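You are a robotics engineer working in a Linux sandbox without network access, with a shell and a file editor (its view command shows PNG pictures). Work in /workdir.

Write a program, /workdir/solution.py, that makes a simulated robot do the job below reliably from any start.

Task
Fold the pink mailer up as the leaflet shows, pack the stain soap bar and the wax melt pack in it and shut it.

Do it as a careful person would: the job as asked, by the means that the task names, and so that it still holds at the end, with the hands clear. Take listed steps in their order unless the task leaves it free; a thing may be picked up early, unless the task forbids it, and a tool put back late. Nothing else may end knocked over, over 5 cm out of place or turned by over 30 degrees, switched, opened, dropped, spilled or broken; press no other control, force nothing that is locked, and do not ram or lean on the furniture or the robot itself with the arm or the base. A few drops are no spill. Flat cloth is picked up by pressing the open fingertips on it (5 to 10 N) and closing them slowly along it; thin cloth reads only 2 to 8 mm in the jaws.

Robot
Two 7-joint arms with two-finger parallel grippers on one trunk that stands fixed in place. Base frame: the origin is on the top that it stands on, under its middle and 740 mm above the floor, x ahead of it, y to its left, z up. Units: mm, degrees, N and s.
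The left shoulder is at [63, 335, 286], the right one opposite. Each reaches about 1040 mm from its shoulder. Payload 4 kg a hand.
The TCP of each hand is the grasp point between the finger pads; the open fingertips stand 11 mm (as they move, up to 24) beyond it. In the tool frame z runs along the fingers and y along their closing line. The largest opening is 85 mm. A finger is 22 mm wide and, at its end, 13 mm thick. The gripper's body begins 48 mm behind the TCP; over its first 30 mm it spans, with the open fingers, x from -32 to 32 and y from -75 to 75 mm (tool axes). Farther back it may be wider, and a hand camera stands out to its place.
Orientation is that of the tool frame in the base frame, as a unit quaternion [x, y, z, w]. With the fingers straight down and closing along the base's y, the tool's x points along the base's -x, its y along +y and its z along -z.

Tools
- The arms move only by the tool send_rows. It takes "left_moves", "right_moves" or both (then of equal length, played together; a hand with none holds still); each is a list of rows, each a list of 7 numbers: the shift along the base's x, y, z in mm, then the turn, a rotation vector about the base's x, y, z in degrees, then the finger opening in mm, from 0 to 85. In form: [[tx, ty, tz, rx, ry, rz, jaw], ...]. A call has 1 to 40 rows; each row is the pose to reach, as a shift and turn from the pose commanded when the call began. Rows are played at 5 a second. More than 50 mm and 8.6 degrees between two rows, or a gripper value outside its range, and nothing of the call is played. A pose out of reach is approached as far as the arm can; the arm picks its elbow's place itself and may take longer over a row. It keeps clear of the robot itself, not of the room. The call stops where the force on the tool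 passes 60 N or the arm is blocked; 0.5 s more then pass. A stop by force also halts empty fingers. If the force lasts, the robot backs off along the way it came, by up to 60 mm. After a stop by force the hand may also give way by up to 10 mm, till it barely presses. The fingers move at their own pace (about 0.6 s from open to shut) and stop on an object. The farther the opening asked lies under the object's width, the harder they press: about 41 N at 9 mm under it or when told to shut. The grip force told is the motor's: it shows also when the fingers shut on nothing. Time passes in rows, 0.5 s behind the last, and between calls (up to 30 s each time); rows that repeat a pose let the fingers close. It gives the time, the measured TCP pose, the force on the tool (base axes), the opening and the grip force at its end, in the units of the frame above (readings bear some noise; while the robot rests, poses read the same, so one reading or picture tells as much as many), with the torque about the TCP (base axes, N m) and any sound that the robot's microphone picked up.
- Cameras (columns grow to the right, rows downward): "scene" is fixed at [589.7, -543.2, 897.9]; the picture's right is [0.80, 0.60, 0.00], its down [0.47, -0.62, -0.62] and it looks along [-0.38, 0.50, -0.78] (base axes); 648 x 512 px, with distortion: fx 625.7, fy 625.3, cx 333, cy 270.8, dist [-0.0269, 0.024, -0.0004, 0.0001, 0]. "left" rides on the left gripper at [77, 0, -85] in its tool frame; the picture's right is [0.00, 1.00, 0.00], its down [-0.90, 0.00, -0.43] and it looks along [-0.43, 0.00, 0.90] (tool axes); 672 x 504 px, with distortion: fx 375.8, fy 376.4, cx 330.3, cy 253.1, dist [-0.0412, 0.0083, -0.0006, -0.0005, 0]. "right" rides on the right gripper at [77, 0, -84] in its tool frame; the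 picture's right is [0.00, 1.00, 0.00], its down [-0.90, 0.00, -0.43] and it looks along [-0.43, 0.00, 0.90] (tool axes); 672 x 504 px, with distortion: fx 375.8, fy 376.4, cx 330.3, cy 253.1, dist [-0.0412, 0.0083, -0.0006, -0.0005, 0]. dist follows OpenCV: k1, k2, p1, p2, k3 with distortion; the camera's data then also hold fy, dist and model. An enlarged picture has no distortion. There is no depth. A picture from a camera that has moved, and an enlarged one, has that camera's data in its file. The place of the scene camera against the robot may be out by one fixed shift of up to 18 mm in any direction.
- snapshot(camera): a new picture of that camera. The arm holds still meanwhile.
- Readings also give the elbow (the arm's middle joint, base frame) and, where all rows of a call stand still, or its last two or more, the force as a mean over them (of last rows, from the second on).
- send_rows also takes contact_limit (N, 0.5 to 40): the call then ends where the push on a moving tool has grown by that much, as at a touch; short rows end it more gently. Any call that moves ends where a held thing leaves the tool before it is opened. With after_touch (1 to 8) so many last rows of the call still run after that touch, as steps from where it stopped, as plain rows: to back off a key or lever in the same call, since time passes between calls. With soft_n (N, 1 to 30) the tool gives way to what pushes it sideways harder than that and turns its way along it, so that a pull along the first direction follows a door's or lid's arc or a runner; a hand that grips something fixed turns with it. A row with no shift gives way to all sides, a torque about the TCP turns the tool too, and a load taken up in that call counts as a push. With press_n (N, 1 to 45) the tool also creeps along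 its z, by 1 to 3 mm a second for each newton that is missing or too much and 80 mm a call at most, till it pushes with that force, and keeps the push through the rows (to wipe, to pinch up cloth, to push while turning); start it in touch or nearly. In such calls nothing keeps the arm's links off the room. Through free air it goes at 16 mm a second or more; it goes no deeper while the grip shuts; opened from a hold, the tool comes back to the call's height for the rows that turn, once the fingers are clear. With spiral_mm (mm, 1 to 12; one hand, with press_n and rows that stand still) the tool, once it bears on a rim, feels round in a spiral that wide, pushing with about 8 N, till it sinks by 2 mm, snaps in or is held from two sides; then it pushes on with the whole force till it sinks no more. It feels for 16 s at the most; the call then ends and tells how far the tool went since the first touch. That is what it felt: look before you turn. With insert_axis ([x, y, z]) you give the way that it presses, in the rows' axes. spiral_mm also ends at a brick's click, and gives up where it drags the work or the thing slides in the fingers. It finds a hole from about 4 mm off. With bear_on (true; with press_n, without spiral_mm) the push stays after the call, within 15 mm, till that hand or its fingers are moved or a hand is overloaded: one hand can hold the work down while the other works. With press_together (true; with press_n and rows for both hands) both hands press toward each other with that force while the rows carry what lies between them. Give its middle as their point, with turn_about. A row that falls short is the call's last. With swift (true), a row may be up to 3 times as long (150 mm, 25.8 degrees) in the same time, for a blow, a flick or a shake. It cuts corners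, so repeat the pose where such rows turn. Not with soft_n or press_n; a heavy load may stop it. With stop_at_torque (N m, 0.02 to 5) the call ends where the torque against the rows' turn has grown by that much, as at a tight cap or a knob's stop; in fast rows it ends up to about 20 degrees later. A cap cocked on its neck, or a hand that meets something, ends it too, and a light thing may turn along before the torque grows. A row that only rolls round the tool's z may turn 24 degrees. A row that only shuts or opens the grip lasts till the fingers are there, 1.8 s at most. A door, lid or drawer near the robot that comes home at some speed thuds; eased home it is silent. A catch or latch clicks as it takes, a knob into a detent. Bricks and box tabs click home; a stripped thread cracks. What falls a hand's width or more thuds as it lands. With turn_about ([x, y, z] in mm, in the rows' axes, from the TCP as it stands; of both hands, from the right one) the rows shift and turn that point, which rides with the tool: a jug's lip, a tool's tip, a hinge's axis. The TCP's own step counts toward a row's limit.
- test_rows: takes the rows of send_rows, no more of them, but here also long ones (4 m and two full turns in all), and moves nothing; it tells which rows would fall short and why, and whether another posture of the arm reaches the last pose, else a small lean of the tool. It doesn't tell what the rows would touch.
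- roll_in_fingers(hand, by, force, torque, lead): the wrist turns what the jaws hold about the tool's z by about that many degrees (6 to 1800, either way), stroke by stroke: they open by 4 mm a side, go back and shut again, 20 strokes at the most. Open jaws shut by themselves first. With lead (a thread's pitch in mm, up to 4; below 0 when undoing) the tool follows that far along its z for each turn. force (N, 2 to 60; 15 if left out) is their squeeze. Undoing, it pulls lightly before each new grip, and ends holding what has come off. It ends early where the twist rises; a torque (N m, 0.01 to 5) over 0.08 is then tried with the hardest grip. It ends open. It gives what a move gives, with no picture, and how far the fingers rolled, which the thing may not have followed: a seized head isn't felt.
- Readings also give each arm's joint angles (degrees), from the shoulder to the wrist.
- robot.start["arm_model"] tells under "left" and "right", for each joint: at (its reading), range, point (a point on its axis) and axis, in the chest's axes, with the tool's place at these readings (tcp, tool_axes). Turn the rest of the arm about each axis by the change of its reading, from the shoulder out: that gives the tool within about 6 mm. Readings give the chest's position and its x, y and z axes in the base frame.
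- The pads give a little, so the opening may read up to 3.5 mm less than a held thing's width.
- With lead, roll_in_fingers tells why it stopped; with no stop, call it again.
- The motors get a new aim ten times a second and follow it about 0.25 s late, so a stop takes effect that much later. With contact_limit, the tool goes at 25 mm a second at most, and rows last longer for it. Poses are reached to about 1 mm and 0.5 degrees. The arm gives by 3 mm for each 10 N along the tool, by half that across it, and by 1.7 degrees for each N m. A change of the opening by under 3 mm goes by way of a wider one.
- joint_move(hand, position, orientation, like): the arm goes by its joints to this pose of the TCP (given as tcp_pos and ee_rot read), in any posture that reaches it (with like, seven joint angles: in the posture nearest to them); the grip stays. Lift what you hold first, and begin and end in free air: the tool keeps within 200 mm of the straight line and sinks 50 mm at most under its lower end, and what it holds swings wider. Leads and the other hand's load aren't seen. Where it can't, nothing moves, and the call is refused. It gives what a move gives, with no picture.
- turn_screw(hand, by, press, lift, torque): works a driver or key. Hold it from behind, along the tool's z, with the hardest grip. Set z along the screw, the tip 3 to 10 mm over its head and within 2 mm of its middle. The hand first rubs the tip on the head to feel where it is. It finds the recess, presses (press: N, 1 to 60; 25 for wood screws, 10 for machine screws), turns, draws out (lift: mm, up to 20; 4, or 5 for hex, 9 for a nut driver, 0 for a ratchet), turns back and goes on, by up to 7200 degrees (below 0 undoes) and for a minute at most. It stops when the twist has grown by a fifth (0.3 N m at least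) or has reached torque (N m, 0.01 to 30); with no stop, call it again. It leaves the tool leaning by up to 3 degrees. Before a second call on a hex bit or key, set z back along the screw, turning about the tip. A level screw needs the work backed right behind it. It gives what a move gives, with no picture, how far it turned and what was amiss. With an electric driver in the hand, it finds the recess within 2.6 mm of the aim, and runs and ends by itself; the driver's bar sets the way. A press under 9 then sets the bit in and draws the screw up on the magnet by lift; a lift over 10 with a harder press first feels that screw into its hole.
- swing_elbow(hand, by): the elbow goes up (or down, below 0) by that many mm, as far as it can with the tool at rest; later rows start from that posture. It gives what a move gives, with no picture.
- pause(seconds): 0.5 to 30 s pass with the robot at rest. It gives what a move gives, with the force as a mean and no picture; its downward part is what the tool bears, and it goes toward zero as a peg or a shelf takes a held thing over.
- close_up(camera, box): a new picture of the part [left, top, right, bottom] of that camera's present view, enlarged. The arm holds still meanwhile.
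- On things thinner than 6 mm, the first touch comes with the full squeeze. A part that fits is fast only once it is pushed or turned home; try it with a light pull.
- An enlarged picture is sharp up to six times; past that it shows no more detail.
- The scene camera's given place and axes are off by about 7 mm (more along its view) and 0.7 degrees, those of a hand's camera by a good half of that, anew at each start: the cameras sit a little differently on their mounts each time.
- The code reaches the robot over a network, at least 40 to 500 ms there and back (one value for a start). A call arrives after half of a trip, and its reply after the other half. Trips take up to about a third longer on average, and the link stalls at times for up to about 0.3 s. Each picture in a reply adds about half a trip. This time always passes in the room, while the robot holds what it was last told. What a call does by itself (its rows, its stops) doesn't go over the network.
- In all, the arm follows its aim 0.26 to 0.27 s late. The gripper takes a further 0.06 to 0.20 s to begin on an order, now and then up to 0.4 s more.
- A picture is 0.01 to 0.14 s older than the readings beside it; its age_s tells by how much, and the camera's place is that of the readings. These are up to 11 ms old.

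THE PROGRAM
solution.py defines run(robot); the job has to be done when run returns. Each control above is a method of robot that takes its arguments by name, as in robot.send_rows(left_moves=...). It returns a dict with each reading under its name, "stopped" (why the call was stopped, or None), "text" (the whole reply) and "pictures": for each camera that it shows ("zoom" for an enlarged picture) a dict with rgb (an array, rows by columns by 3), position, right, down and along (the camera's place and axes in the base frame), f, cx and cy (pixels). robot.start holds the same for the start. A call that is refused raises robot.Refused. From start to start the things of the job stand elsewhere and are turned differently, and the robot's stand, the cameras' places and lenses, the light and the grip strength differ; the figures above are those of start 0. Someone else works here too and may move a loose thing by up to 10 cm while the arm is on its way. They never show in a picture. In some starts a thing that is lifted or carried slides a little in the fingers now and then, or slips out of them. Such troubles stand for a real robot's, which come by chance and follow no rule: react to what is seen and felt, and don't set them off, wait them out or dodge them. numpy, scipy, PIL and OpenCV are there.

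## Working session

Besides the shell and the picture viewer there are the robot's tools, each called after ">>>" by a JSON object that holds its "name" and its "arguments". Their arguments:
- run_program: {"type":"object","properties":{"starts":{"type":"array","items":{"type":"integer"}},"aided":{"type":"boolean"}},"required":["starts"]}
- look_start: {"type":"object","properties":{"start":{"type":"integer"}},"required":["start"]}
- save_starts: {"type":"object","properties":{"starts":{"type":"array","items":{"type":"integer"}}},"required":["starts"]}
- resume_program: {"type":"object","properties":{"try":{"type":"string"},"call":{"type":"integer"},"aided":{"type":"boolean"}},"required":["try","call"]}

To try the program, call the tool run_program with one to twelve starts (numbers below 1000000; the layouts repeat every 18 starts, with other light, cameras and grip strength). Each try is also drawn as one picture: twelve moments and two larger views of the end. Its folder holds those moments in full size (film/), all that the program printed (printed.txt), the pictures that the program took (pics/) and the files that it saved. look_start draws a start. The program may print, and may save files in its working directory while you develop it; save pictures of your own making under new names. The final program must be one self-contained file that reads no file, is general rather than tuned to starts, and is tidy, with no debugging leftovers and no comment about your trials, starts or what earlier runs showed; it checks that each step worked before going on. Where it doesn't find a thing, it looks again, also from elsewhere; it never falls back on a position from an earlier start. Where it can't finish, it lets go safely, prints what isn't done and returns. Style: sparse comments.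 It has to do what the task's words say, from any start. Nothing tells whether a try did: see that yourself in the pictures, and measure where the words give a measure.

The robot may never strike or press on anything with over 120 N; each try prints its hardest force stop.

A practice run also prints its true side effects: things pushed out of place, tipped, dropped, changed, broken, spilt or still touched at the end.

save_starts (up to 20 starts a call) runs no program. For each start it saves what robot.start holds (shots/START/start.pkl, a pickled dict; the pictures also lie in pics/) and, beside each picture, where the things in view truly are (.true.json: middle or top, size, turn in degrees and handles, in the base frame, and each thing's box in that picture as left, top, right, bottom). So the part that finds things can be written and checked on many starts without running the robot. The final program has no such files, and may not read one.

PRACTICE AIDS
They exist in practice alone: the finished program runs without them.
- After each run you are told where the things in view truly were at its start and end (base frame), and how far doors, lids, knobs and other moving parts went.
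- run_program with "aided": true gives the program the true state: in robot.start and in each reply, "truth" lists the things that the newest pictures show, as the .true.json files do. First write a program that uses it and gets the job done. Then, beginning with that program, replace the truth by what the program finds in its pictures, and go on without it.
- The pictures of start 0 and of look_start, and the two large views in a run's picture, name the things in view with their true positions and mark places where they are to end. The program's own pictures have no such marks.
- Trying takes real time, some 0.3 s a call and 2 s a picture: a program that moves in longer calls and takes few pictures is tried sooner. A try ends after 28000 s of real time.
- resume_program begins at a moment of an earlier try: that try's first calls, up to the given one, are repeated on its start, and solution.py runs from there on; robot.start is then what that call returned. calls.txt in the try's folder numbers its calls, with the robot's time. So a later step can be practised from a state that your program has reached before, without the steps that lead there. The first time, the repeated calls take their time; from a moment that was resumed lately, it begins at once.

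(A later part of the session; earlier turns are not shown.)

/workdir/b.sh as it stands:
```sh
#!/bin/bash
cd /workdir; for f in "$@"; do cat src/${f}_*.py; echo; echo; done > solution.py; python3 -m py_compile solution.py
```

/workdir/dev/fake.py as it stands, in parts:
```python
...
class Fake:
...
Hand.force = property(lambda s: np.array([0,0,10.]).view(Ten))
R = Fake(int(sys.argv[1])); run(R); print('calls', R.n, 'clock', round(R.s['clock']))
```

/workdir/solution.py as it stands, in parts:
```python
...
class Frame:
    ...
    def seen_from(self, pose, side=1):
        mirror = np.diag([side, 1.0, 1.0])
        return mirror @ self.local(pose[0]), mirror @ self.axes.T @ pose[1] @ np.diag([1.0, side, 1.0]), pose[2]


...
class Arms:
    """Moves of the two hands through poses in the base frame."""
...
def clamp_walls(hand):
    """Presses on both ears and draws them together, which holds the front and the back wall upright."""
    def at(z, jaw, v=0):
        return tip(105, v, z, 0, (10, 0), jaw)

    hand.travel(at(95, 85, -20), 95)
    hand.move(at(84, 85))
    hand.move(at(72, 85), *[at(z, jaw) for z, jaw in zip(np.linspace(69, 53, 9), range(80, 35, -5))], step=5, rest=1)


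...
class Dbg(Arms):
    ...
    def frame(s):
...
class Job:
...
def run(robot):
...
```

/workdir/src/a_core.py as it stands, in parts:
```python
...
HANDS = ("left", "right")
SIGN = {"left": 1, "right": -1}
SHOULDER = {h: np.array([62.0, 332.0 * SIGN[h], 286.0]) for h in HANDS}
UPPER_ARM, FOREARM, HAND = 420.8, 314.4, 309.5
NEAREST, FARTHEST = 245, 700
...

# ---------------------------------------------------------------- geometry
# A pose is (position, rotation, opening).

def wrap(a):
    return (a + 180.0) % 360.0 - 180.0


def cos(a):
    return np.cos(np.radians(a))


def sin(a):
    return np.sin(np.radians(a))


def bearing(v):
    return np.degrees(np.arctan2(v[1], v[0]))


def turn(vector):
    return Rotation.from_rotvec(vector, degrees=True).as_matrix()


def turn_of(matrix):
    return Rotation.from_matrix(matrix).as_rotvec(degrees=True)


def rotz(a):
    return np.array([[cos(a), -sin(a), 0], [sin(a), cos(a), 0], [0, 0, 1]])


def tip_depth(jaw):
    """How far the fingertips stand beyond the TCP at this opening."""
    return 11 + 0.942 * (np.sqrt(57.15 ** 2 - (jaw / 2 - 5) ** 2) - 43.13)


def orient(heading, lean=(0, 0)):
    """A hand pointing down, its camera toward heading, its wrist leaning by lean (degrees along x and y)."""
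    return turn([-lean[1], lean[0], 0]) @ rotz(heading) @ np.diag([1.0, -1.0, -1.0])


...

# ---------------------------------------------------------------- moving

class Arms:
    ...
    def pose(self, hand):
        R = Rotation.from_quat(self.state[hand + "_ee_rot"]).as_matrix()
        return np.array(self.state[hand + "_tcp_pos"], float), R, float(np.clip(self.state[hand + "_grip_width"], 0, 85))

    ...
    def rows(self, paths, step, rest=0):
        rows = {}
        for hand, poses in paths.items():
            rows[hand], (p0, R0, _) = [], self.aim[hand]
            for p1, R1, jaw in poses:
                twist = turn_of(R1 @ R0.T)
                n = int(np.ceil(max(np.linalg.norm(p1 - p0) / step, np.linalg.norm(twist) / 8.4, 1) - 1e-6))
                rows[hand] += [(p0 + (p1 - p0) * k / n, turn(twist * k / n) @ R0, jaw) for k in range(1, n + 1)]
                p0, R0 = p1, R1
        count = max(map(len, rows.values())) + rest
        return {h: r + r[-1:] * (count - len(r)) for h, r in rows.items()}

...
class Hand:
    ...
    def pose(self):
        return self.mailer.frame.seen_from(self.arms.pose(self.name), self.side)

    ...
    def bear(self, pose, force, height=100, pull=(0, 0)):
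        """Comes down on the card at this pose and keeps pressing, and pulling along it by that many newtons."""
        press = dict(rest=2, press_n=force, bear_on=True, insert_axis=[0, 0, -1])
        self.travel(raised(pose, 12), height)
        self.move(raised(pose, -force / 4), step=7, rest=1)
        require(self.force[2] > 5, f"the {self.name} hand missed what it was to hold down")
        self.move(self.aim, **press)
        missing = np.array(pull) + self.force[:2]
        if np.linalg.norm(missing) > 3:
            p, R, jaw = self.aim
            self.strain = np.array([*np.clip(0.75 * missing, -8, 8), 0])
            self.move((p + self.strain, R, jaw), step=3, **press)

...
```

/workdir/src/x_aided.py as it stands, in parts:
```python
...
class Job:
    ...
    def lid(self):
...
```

View /workdir/pics/m0.png

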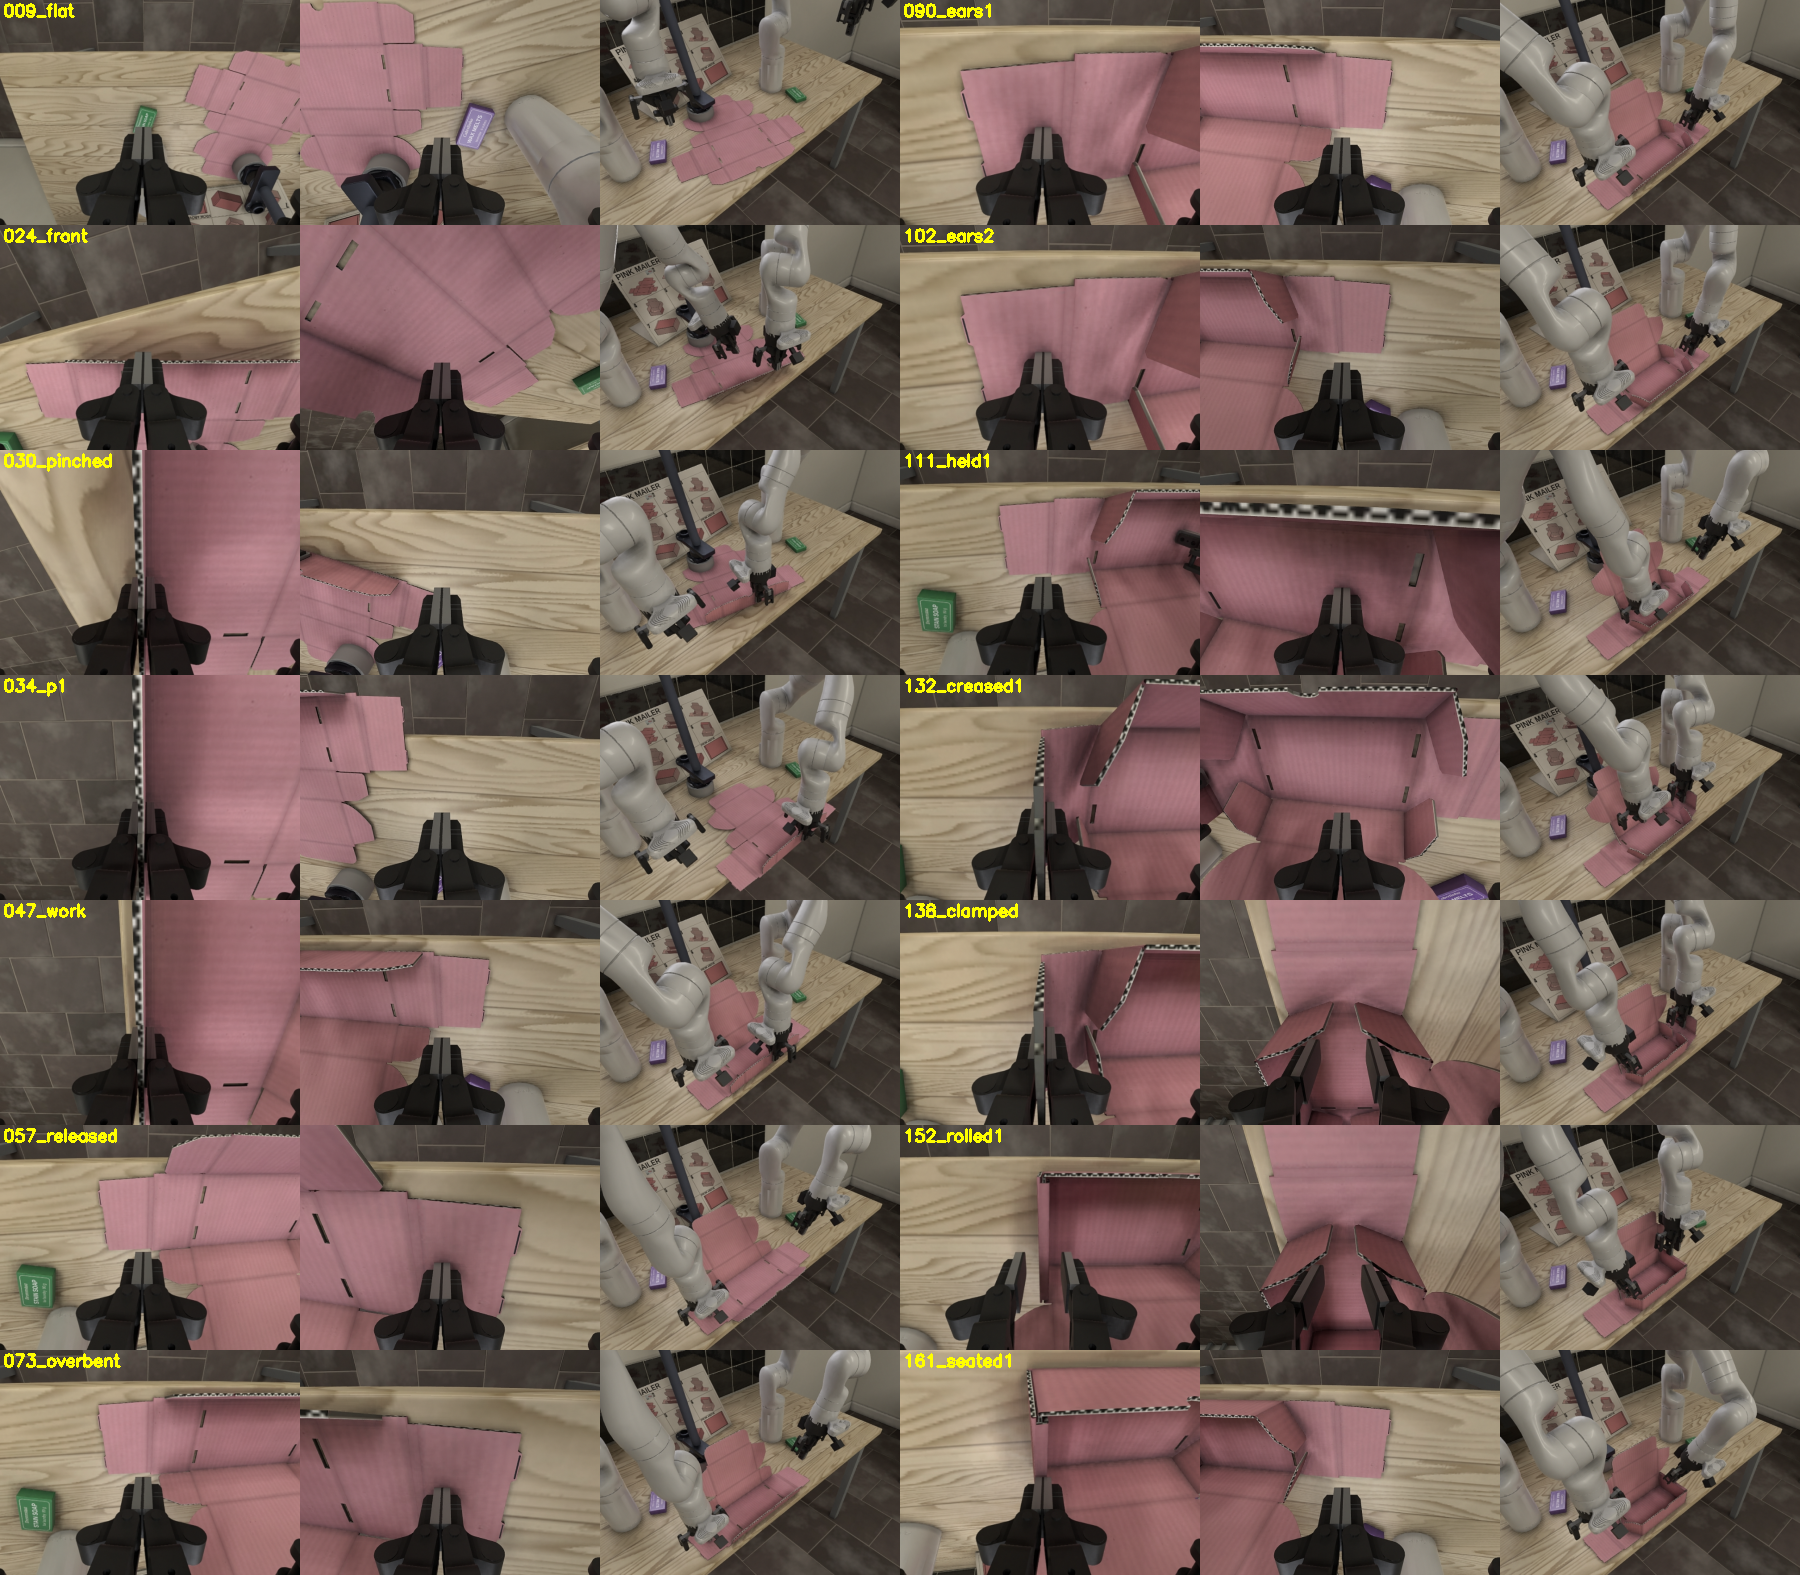

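View /workdir/pics/m.png

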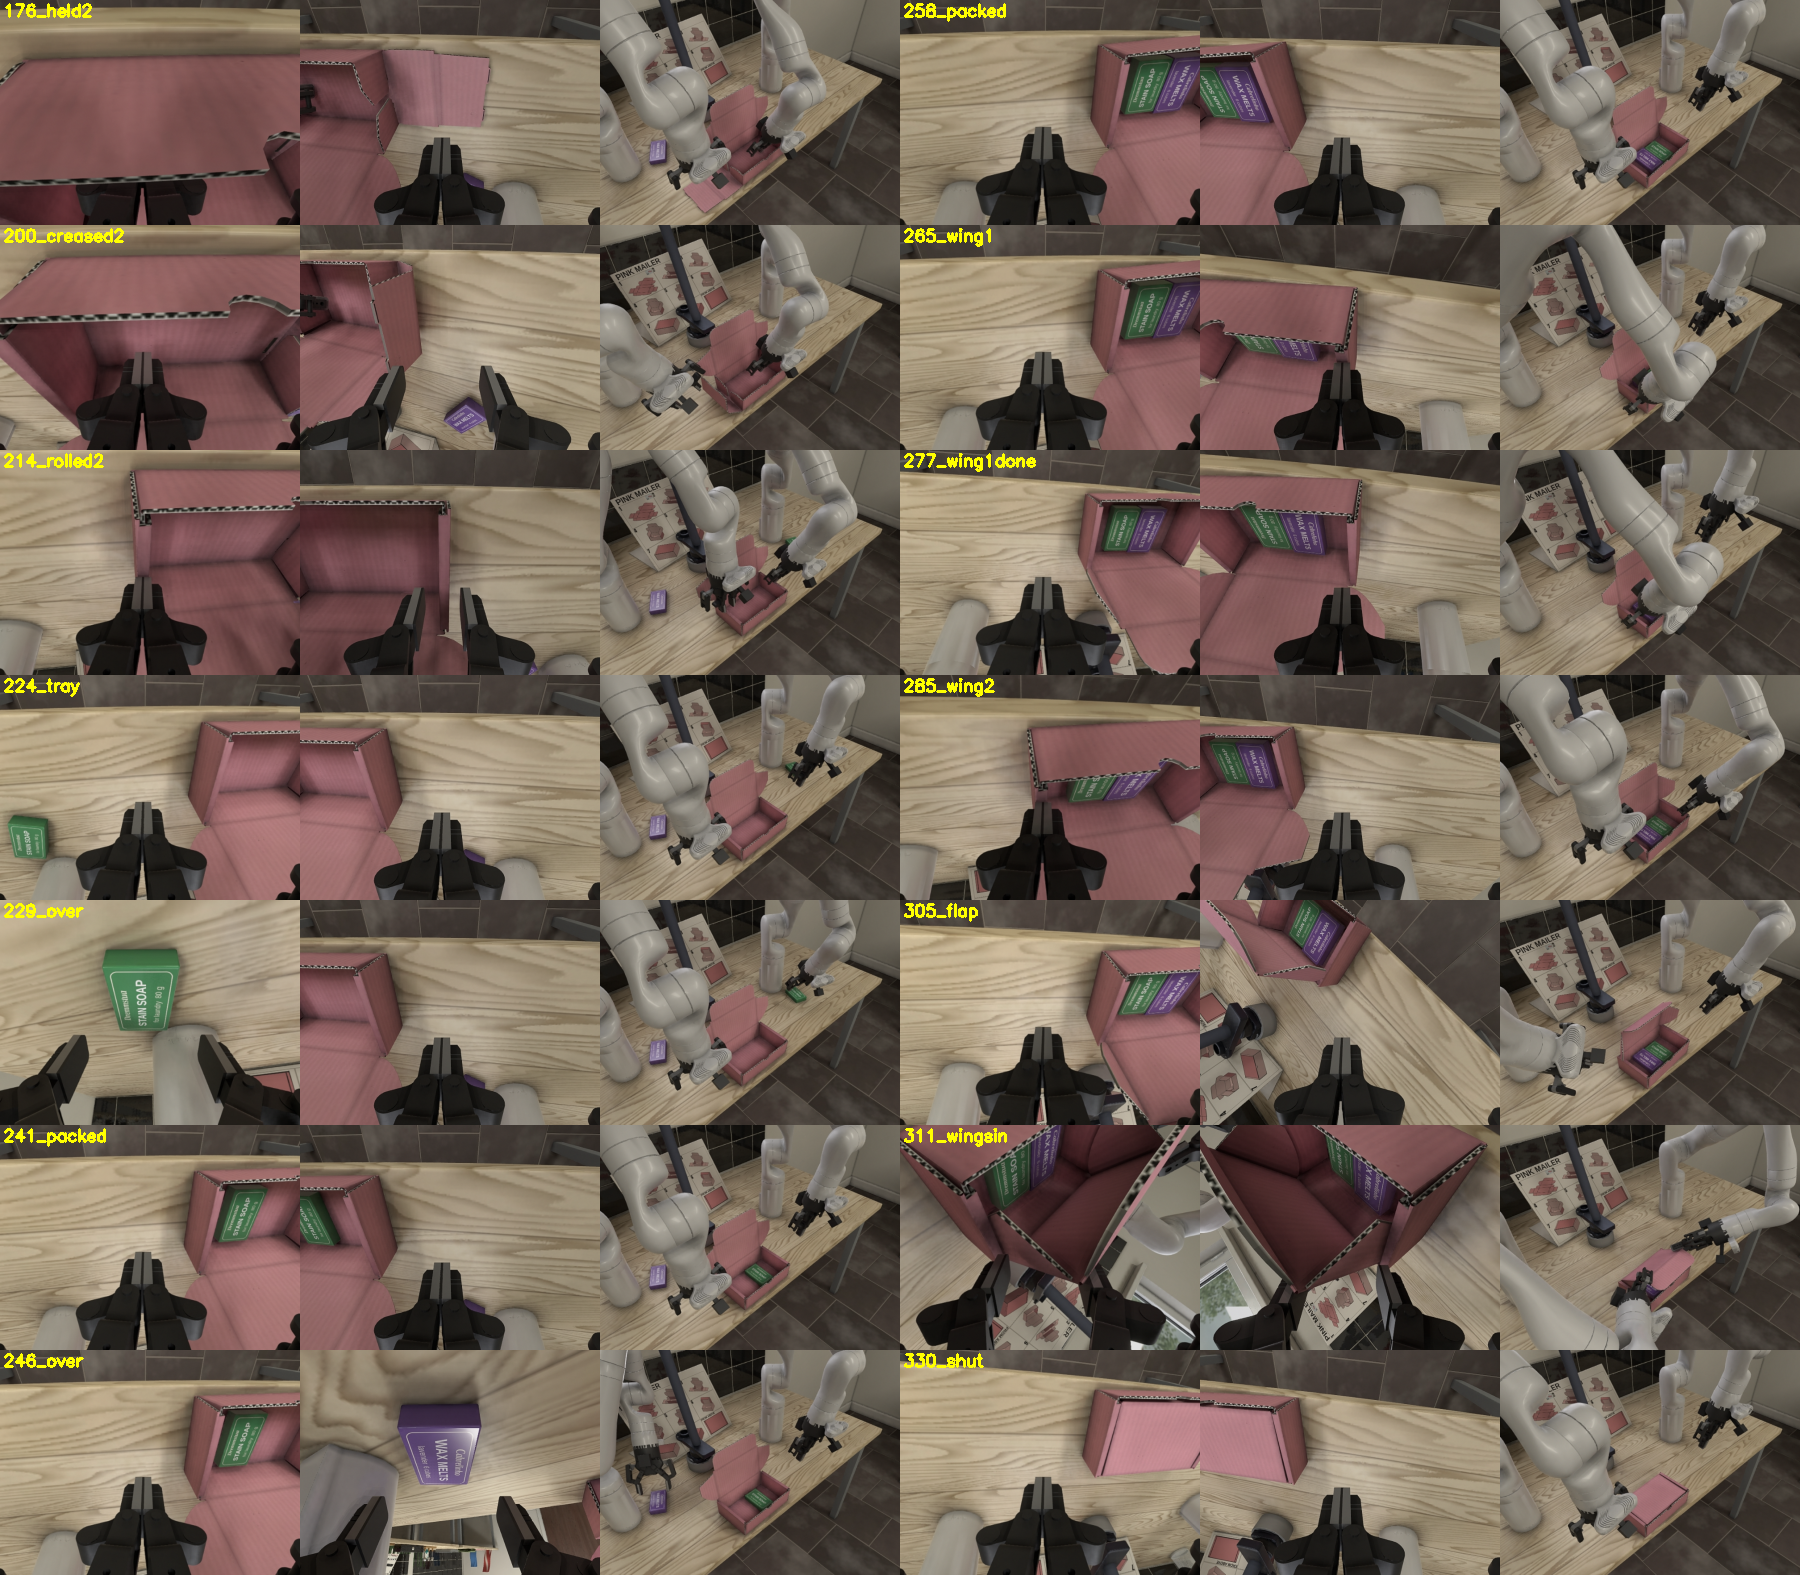

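```bash
cd /workdir; cat > /tmp/mast.py <<'E'
import pickle, numpy as np, cv2, json, glob
from scipy.optimize import least_squares
def project(pic, P):
    d = np.asarray(P, float) - pic["position"]
    z = d @ pic["along"]; x = d @ pic["right"] / z; y = d @ pic["down"] / z
    return np.stack([pic["f"] * x + pic["cx"], pic["fy"] * y + pic["cy"]], -1)
S={n:pickle.load(open(f'shots/{n}/start.pkl','rb'))['pictures']['scene'] for n in range(18)}
# points on the pole axis read from the montage (scale .75)
obs={0:[(172,140),(137,0)],1:[(757-486,235),(910-486,10)],3:[(214,540-384),(233,390-384)],4:[(615-486,545-384),(550-486,388-384)],7:[(720-486,1030-768),(598-486,775-768)],
 10:[(630-486,185),(577-486,5)],11:[(1218-972,70),(1226-972,3)],12:[(378,590-384),(445,388-384)],15:[(247,935-768),(228,810-768)],17:[(1246-972,1052-768),(1322-972,920-768)]}
def res(p):
    r=[]
    for n,o in obs.items():
        a,b=project(S[n],[[p[0]+p[1]*100,p[2]+p[3]*100,100],[p[0]+p[1]*400,p[2]+p[3]*400,400]]); t=(b-a)/np.linalg.norm(b-a)
        for q in o: q=np.array(q)/.75-a; r.append(q[0]*t[1]-q[1]*t[0])
    return r
s=least_squares(res,[0,0,0,0]); print(s.x, np.round(s.fun,1))
for n in range(18):
    T={}
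    for f in glob.glob(f'shots/{n}/pics/*.true.json'):
        for t in json.load(open(f))['things']:
            if 'now' not in t and 'inside' not in t['name']: T[t['name']]=t
    print(n,[(k[:6],v['size'] if 'mail' in k or n<2 else '',v['centre'][:2],v['yaw']) for k,v in T.items() if k not in('stain soap bar','wax melt pack')])
E
python3 /tmp/mast.py
```

```text
[  7.97990871  -0.23609748 -13.50565158   0.02270421] [ 6.2 -8.8  5.6 -2.7 -7.  -3.8  4.3  2.8  0.4  0.6 -1.5  0.9  3.6  3.
 -5.2  4.5  1.8 -1.5  4.8  3.4]
0 [('pink m', [196.0, 118.0, 3.0], [222.0, -108.0], 119.0)]
1 [('pink m', [196.0, 118.0, 3.0], [183.0, -58.0], -138.0), ('leafle', [420.0, 193.0, 265.0], [537.0, -120.0], -95.0)]
2 [('pink m', [196.0, 118.0, 3.0], [246.0, 224.0], 102.0)]
3 [('pink m', [196.0, 118.0, 3.0], [207.0, 242.0], 71.0)]
4 [('pink m', [196.0, 118.0, 3.0], [209.0, 98.0], 72.0)]
5 [('pink m', [196.0, 118.0, 3.0], [212.0, 4.0], 62.0)]
6 [('pink m', [196.0, 118.0, 3.0], [258.0, -431.0], -47.0), ('leafle', '', [583.0, -130.0], -38.0)]
7 [('pink m', [196.0, 118.0, 3.0], [45.0, 167.0], -93.0), ('leafle', '', [435.0, 266.0], -88.0), ('pen po', '', [530.0, 750.0], -82.0)]
8 [('pink m', [196.0, 118.0, 3.0], [192.0, 155.0], 69.0)]
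9 [('pink m', [196.0, 118.0, 3.0], [229.0, 4.0], 75.0)]
10 [('pink m', [196.0, 118.0, 3.0], [214.0, 93.0], 112.0)]
11 [('pink m', [196.0, 118.0, 3.0], [505.0, 193.0], 56.0), ('leafle', '', [300.0, 555.0], 42.0)]
12 [('pink m', [196.0, 118.0, 3.0], [192.0, -179.0], 73.0)]
13 [('pink m', [196.0, 118.0, 3.0], [203.0, -50.0], 117.0)]
14 [('pink m', [196.0, 118.0, 3.0], [385.0, 150.0], 6.0), ('leafle', '', [302.0, 579.0], 34.0)]
15 [('pink m', [196.0, 118.0, 3.0], [216.0, -235.0], 76.0), ('pen po', '', [-280.0, -800.0], 98.0)]
16 [('pink m', [196.0, 118.0, 3.0], [221.0, 38.0], 129.0)]
17 [('pink m', [196.0, 118.0, 3.0], [56.0, -164.0], -89.0), ('leafle', '', [528.0, -122.0], -97.0)]
```

```bash
cd /workdir; cat >> /tmp/mast.py <<'E'
ims=[]
for n in (0,1,3,7,10,11,15,17,12):
    im=cv2.resize(S[n]['rgb'],None,fx=1,fy=1).copy()
    for z in range(0,1000,100):
        q=project(S[n],[s.x[0]+s.x[1]*z,s.x[2]+s.x[3]*z,z]); cv2.circle(im,tuple(np.round(q).astype(int)),3,(255,0,0),-1)
        q=project(S[n],[0,0,z]); cv2.circle(im,tuple(np.round(q).astype(int)),2,(0,255,0),-1)
    ims.append(cv2.resize(im,(540,427)))
cv2.imwrite('pics/m.png',np.vstack([np.hstack(ims[i*3:i*3+3]) for i in range(3)])[...,::-1])
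E
python3 /tmp/mast.py >/dev/null
```

```text
(no output)
```

View /workdir/pics/m.png

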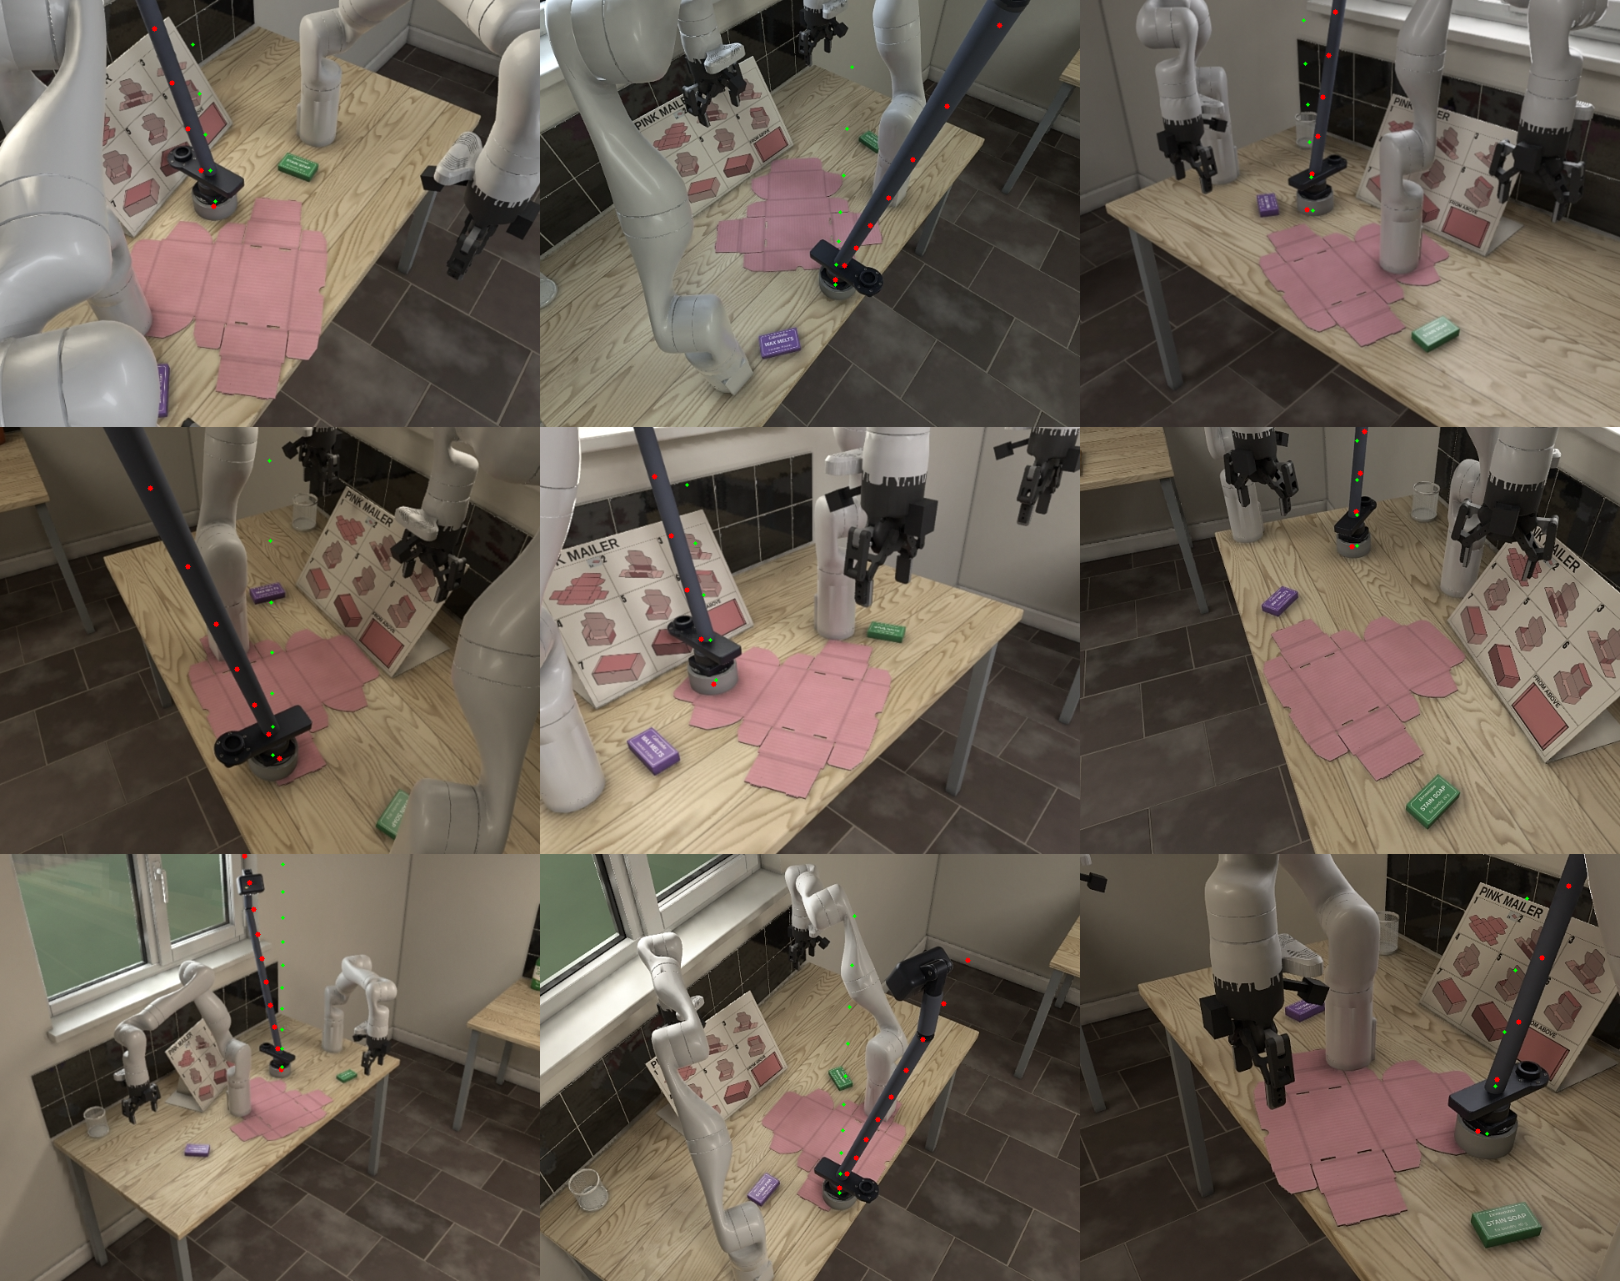

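```bash
cd /workdir; cp -r src src_ctx8; cp solution.py dev/solution_ctx8.py; ./b.sh a d w x; cat > /tmp/rec.py <<'E'
import sys
sys.argv=['x','9']
src=open('/workdir/dev/fake.py').read().replace("R = Fake(int(sys.argv[1])); run(R); print('calls', R.n, 'clock', round(R.s['clock']))","")
exec(src)
REC=[]
_go=Arms.go
def go(self, paths, **kw):
    names=[]; f=sys._getframe(1)
    while f: names.append(f.f_code.co_name); f=f.f_back
    job=JOB[0]
    if job.mailer.frame is not None and 'carry' not in names:
        nm=[n for n in names if n not in('go','move','travel','grip','together','<module>','run','lift')]
        for h,ps in paths.items():
            if 'travel' in names: ps=ps[-1:]
            for p in ps: REC.append((nm[-1],nm[0],h,job.mailer.frame.seen_from(p)))
    return _go(self,paths,**kw)
Arms.go=go
JOB=[]; _i=Job.__init__
def init(self,r): _i(self,r); JOB.append(self)
Job.__init__=init
R=Fake(9); run(R)
pickle.dump(REC,open('/workdir/dev/rec.pkl','wb')); print(len(REC))
from collections import Counter
print(Counter((a,b,c) for a,b,c,_ in REC))
E
python3 /tmp/rec.py | tail -3
```

```text
call 168 right leeway 0 d 245 [25. 35. -7.] go go
600
Counter({('back', 'tilt_floor', 'left'): 39, ('side1', 'crease_side', 'left'): 27, ('side2', 'crease_side', 'right'): 27, ('front', 'bend_up', 'left'): 24, ('side1', 'bend_up', 'left'): 24, ('side2', 'flatten_ears', 'right'): 24, ('side2', 'bend_up', 'right'): 24, ('lid', 'fold_wing', 'left'): 23, ('lid', 'fold_wing', 'right'): 23, ('ears', 'fold_ears', 'left'): 21, ('ears', 'fold_ears', 'right'): 21, ('lid', 'fold_flap', 'right'): 21, ('shut', 'tuck_flap', 'right'): 21, ('side1', 'roll_side', 'left'): 20, ('side2', 'roll_side', 'right'): 20, ('back', 'overbend_back', 'left'): 17, ('shut', 'tuck_flap', 'left'): 16, ('back',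 'overbend_front', 'left'): 13, ('shut', 'tuck_wings', 'left'): 13, ('shut', 'tuck_wings', 'right'): 13, ('side1', 'clamp_walls', 'right'): 12, ('pack', 'pack1', 'left'): 12, ('pack', 'pack1', 'right'): 12, ('side2', 'side2', 'left'): 10, ('front', 'pinch_wall', 'left'): 8, ('side1', 'pinch_wall', 'left'): 8, ('side2', 'pinch_wall', 'right'): 8, ('side1', 'free_side', 'left'): 7, ('side2', 'bear', 'left'): 7, ('side2', 'free_side', 'right'): 7, ('back', 'bear', 'right'): 6, ('side1', 'side1', 'right'): 6, ('front', 'front', 'right'): 5, ('lid', 'lid', 'left'): 5, ('front', 'bear', 'right'): 4, ('back', 'tilt_floor', 'right'): 4, ('side1', 'bear', 'right'): 4, ('side2', 'side2', 'right'): 4, ('lid', 'lid', 'right'): 4, ('ears', 'bear', 'left'): 3, ('ears', 'ears', 'right'): 3, ('side1', 'side1', 'left'): 3, ('side1', 'bear', 'left'): 3, ('side2', 'bear', 'right'): 3, ('lid', 'bear', 'right'): 3, ('lid', 'bear', 'left'): 3, ('back', 'back', 'left'): 2, ('back', 'look', 'left'): 2, ('ears', 'look', 'right'): 2, ('front', 'front', 'left'): 1, ('back', 'look', 'right'): 1, ('side1', 'look', 'left'): 1, ('side1', 'look', 'right'): 1, ('side2', 'look', 'right'): 1, ('pack', 'look', 'left'): 1, ('pack', 'look', 'right'): 1, ('shut', 'shut', 'left'): 1, ('shut', 'shut', 'right'): 1})
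```

```bash
cd /workdir; python3 - <<'E'
s=open('src/a_core.py').read()
a=s.index('# ---------------------------------------------------------------- geometry')
b=s.index('# ---------------------------------------------------------------- moving')
new='''# ---------------------------------------------------------------- geometry
# A pose is (position, rotation, opening). Most functions also take arrays of them.

def wrap(a):
    return (a + 180.0) % 360.0 - 180.0


def cos(a):
    return np.cos(np.radians(a))


def sin(a):
    return np.sin(np.radians(a))


def acos(x):
    return np.degrees(np.arccos(np.clip(x, -1, 1)))


def norm(v):
    return np.linalg.norm(v, axis=-1)


def vec(*parts):
    return np.stack(np.broadcast_arrays(*parts), -1).astype(float)


def bearing(v):
    return np.degrees(np.arctan2(v[..., 1], v[..., 0]))


def apply(R, v):
    return np.einsum("...ij,...j->...i", R, v)


def inverse(R):
    return np.swapaxes(R, -1, -2)


def turn(vector):
    v = np.radians(vector)
    K, half_turns = np.cross(np.eye(3), v[..., None, :]), norm(v)[..., None, None] / np.pi
    return np.eye(3) + np.sinc(half_turns) * K + np.sinc(half_turns / 2) ** 2 / 2 * K @ K


def turn_of(matrix):
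    return Rotation.from_matrix(matrix).as_rotvec(degrees=True)


def rotz(a):
    return turn(vec(0, 0, a))


def tip_depth(jaw):
    """How far the fingertips stand beyond the TCP at this opening."""
    return 11 + 0.942 * (np.sqrt(57.15 ** 2 - (jaw / 2 - 5) ** 2) - 43.13)


def orient(heading, lean=(0, 0)):
    """A hand pointing down, its camera toward heading, its wrist leaning by lean (degrees along x and y)."""
    return turn(vec(-lean[1], lean[0], 0)) @ rotz(heading) @ np.diag([1.0, -1.0, -1.0])


def heading_and_lean(R):
    up = -R[:, 2]
    lean = up[:2] * acos(up[2]) / max(norm(up[:2]), 1e-9)
    return -bearing(orient(0, lean).T @ R[:, 0]), lean


def tip(x, y, z, heading=-90, lean=(0, 0), jaw=0, shift=(0, 0)):
    """The pose that puts the middle between the fingertips, or the spot shift away from it, at this point."""
    spot = apply(turn(vec(-lean[1], lean[0], 0)), vec(*shift, -tip_depth(jaw)))
    return vec(x, y, z) - spot, orient(heading, lean), jaw


def raised(pose, by):
    return pose[0] + vec(0, 0, by), pose[1], pose[2]


def opened(pose, jaw):
    return pose[0], pose[1], jaw


def swung(pose, point, vector):
    R = turn(vector)
    return point + R @ (pose[0] - point), R @ pose[1], pose[2]


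def stacked(poses):
    return tuple(np.array(part, float) for part in zip(*poses))


class Frame:
    """A place on the table. For the mailer u runs along its floor and v toward its lid."""

    def __init__(self, x, y, yaw):
        self.origin, self.yaw, self.axes = vec(x, y, 0), yaw, rotz(yaw)

    def world(self, points):
        return apply(self.axes, points) + self.origin

    def local(self, points):
        return apply(inverse(self.axes), points - self.origin)

    def place(self, pose, side=1):
        """A pose given in this frame, in the base frame; side -1 mirrors it from +u to -u."""
        return self.world(pose[0] * [side, 1, 1]), self.axes * [side, 1, 1] @ pose[1] * [1, side, 1], pose[2]

    def seen_from(self, pose, side=1):
        return self.local(pose[0]) * [side, 1, 1], inverse(self.axes * [side, 1, 1]) @ pose[1] * [1, side, 1], pose[2]


# ---------------------------------------------------------------- the robot's body
# Bodies are covered with balls: (centres, radii).

def wrist(hand, pose):
    return pose[0] - HAND * pose[1][..., 2] - SHOULDER[hand]


def posture(hand, pose):
    """The joint angles of this pose with the elbow straight up."""
    def corner(a, b, c):
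        return acos((a * a + b * b - c * c) / (2 * a * b))

    w, s = wrist(hand, pose), SIGN[hand]
    q2, q4 = acos(w[..., 2] / norm(w)) - corner(UPPER_ARM, norm(w), FOREARM), 180 - corner(UPPER_ARM, FOREARM, norm(w))
    M = inverse(rotz(bearing(w)) @ turn(vec(0, q2 + q4, 0))) @ pose[1]
    way = np.where(M[..., 0, 2] >= 0, 1, -1)
    q5, q6 = bearing(way[..., None] * M[..., 2]), way * acos(M[..., 2, 2])
    q7 = bearing(-apply(inverse(rotz(q5) @ turn(vec(0, q6, 0))), M[..., 0]))
    return vec(-s * bearing(w), q2, 0, q4, s * q5, q6, s * q7)


def rod(a, b, radius, count):
    a, b = np.asarray(a, float)[..., None, :], np.asarray(b, float)[..., None, :]
    return a + (b - a) * np.linspace(0, 1, count)[:, None], np.full(count, float(radius))


def joined(*bodies):
    return np.concatenate([body[0] for body in bodies], -2), np.concatenate([body[1] for body in bodies])


def hand_balls(pose):
    p, R, jaw = pose
    depth = tip_depth(jaw)
    balls = [(0, s * y, z, r) for s in (1, -1)
             for y, z, r in ((jaw / 2 + 6, depth - 10, 13), (jaw / 2 + 12, depth - 38, 20), (jaw / 6 + 42, -60, 26))]
    balls += [(0, 0, -85, 48), (-45, 0, -96, 28), (77, 0, -87, 28), (63, 25, -137, 28), (63, -25, -137, 28)]
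    balls += [(0, 0, z, 48) for z in (-140, -195, -250, -310)]
    centres = np.stack(np.broadcast_arrays(*[vec(*ball[:3]) for ball in balls]), -2)
    return p[..., None, :] + centres @ inverse(R), np.array([ball[3] for ball in balls], float)


def arm_balls(hand, pose, elbow=None):
    w = wrist(hand, pose)
    if elbow is None:
        q2 = posture(hand, pose)[..., 1]
        elbow = SHOULDER[hand] + UPPER_ARM * vec(sin(q2) * cos(bearing(w)), sin(q2) * sin(bearing(w)), cos(q2))
    return joined(rod(SHOULDER[hand], elbow, 50, 8), rod(elbow, SHOULDER[hand] + w, 48, 6))


MAST = joined(rod((-8, -12, 70), (-180, 5, 800), 22, 26), rod((0, 0, 0), (0, 0, 30), 45, 2), rod((35, -15, 90), (-85, -15, 90), 32, 5))
STAND = joined(MAST, *[rod(SHOULDER[h] * [1, 1, 0], SHOULDER[h], 50, 8) for h in HANDS])


def gap(a, b):
    """The least distance between two bodies."""
    squares = (a[0] ** 2).sum(-1)[..., None] + (b[0] ** 2).sum(-1)[..., None, :] - 2 * a[0] @ inverse(b[0])
    return (np.sqrt(np.abs(squares)) - a[1][:, None] - b[1]).min((-1, -2))


def leeway(hand, pose):
    """Roughly how many mm this pose lies within the arm's reach and clear of the robot's stand."""
    d, q = norm(wrist(hand, pose)), np.abs(posture(hand, pose))
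    return np.minimum.reduce([d - NEAREST, FARTHEST - d, 2 * (172 - q[..., 6]), 3 * (116 - q[..., 5]),
                              gap(hand_balls(pose), STAND), gap(arm_balls(hand, pose), MAST) - 15])


'''
s=s[:a]+new+s[b:]
s=s.replace('np.linalg.norm(p1 - p0)','norm(p1 - p0)').replace('np.linalg.norm(twist)','norm(twist)').replace('np.linalg.norm(missing)','norm(missing)')
open('src/a_core.py','w').write(s)
E
cat > /tmp/an.py <<'E'
import pickle, time
exec(open('/workdir/src/a_core.py').read())
import matplotlib; matplotlib.use('Agg')
E
python3 -c "import matplotlib" ; cat > /tmp/an.py <<'E'
import pickle, time, sys
exec(open('/workdir/src/a_core.py').read())
REC=pickle.load(open('/workdir/dev/rec.pkl','rb'))
def mirror(p): return Frame(0,0,0).place(p,-1)
work=[r for r in REC if r[0] not in('front','pack') and r[1]!='tilt_floor' and not (r[1]=='bear' and r[0]=='back' and r[3][0][1]>50)]
def thin(rs):
    out=[]
    for r in rs:
        if not any(o[2]==r[2] and np.abs(hand_balls(o[3])[0]-hand_balls(r[3])[0]).max()<25 for o in out): out.append(r)
    return out
work=thin(work); print(len(work))
LEAF={1:(537,-120,-95),6:(583,-130,-38),7:(435,266,-88),17:(528,-122,-97),11:(300,555,42),14:(302,579,34)}
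def leaf_dist(n,P):
    q=Frame(*LEAF[n]).local(P)   # v away from the blank
    u,v,z=np.abs(q[...,0])-210,q[...,1]+96.5,q[...,2]
    t=np.clip((v*135+z*265)/(135**2+265**2),0,1); d=np.hypot(v-135*t,z-265*t)
    inside=(v*265>z*135)&(z<265)&(v<193)
    d=np.where(inside,0,np.minimum(d,np.hypot(np.maximum(np.maximum(v-193,135-v),0),np.maximum(z-265,0))))
    return np.hypot(d,np.maximum(u,0))
g=np.array(list(product(range(180,440,15),range(-330,331,30),range(30,151,10))),float)
F=Frame(g[:,0,None],g[:,1,None],g[:,2,None])
res={}
for lead in (1,-1):
    L=[];D={n:[] for n in LEAF};names=[]
    for h in HANDS:
        rs=[r for r in work if (r[2]==h)==(lead==1)]
        P=F.place(stacked([r[3] for r in rs]),lead); names+=[(r[0],r[1],h) for r in rs]
        L.append(np.concatenate([leeway(h,(P[0][i:i+300],P[1][i:i+300],P[2])) for i in range(0,len(g),300)])); c,r=hand_balls(P)
        for n in LEAF: D[n].append((leaf_dist(n,c)-r).min(-1))
    res[lead]=np.hstack(L),{n:np.hstack(D[n]) for n in D},names
pickle.dump((g,res),open('/tmp/res.pkl','wb'))
E
time python3 /tmp/an.py; cat > /tmp/an2.py <<'E'
import pickle, numpy as np
g,res=pickle.load(open('/tmp/res.pkl','rb'))
L,D,names=res[1]
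for X in (255,270,285,300,315,345):
    i=np.flatnonzero((g==[X,0,90]).all(1))[0]; k=np.argsort(L[i])[:5]; print(X,[(names[j][1][:9],round(L[i,j])) for j in k])
for n in D:
  for lead in (1,-1):
    L,DD,names=res[lead]; m=np.minimum(L.min(1)+10,DD[n].min(1))
    for i in np.argsort(-m)[:2]: print(n,lead,g[i],round(L[i].min()),names[L[i].argmin()][1:],round(DD[n][i].min()),names[DD[n][i].argmin()][1:])
E
python3 /tmp/an2.py
```

```text
212
255 [('tuck_wing', -23), ('tuck_wing', -23), ('fold_ears', -17), ('fold_ears', -17), ('tuck_wing', -14)]
270 [('tuck_wing', -10), ('tuck_wing', -10), ('fold_ears', -3), ('fold_ears', -3), ('tuck_wing', -1)]
285 [('tuck_wing', 3), ('tuck_wing', 3), ('tuck_wing', 12), ('tuck_wing', 12), ('fold_ears', 12)]
300 [('fold_flap', 8), ('fold_flap', 9), ('tuck_wing', 17), ('tuck_wing', 17), ('fold_flap', 23)]
315 [('fold_flap', 1), ('fold_flap', 2), ('fold_flap', 17), ('tuck_wing', 30), ('tuck_wing', 30)]
345 [('fold_flap', -14), ('fold_flap', -12), ('fold_flap', 4), ('fold_flap', 21), ('fold_flap', 39)]
1 1 [300. 300.  30.] -22 ('overbend_back', 'left') 64 ('fold_ears', 'left')
1 1 [315. 330.  40.] -23 ('tuck_flap', 'left') 77 ('overbend_front', 'left')
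1 -1 [285. 240.  80.] -4 ('crease_side', 'left') 0 ('fold_ears', 'right')
1 -1 [285. 210.  80.] -3 ('fold_flap', 'left') -3 ('fold_ears', 'right')
6 1 [300. 300.  30.] -22 ('overbend_back', 'left') 46 ('fold_flap', 'right')
6 1 [315. 330.  40.] -23 ('tuck_flap', 'left') -15 ('fold_flap', 'right')
6 -1 [ 300. -300.  150.] -22 ('overbend_back', 'right') -9 ('fold_ears', 'right')
6 -1 [ 315. -300.  150.] -25 ('tuck_flap', 'right') -17 ('fold_ears', 'right')
7 1 [ 300. -240.  110.] -18 ('fold_flap', 'right') 6 ('fold_ears', 'left')
7 1 [ 270. -240.  100.] -19 ('crease_side', 'right') -8 ('tuck_wings', 'left')
7 -1 [ 300. -300.  150.] -22 ('overbend_back', 'right') 66 ('fold_flap', 'left')
7 -1 [ 315. -330.  140.] -23 ('tuck_flap', 'right') 20 ('fold_flap', 'left')
17 1 [300. 300.  30.] -22 ('overbend_back', 'left') 66 ('fold_ears', 'left')
17 1 [315. 330.  40.] -23 ('tuck_flap', 'left') 77 ('overbend_front', 'left')
17 -1 [285. 270.  80.] -13 ('crease_side', 'left') 0 ('fold_ears', 'right')
17 -1 [285. 240.  80.] -4 ('crease_side', 'left') -3 ('fold_ears', 'right')
11 1 [345. -60.  80.] 10 ('fold_flap', 'right') 142 ('fold_ears', 'left')
11 1 [345. -90.  80.] 8 ('fold_flap', 'right') 164 ('fold_ears', 'left')
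11 -1 [360.   0. 100.] 8 ('fold_flap', 'left') 65 ('fold_ears', 'left')
11 -1 [300.  30.  90.] 8 ('fold_flap', 'left') 28 ('fold_ears', 'left')
14 1 [345. -60.  80.] 10 ('fold_flap', 'right') 183 ('fold_ears', 'left')
14 1 [345. -90.  80.] 8 ('fold_flap', 'right') 207 ('fold_ears', 'left')
14 -1 [345.  60. 100.] 10 ('fold_flap', 'left') 55 ('fold_ears', 'left')
14 -1 [345.  90. 100.] 8 ('fold_flap', 'left') 33 ('fold_ears', 'left')Traceback (most recent call last):
  File "<string>", line 1, in <module>
    import matplotlib
ModuleNotFoundError: No module named 'matplotlib'

real	7m14.394s
user	1m22.031s
sys	5m44.657s
```

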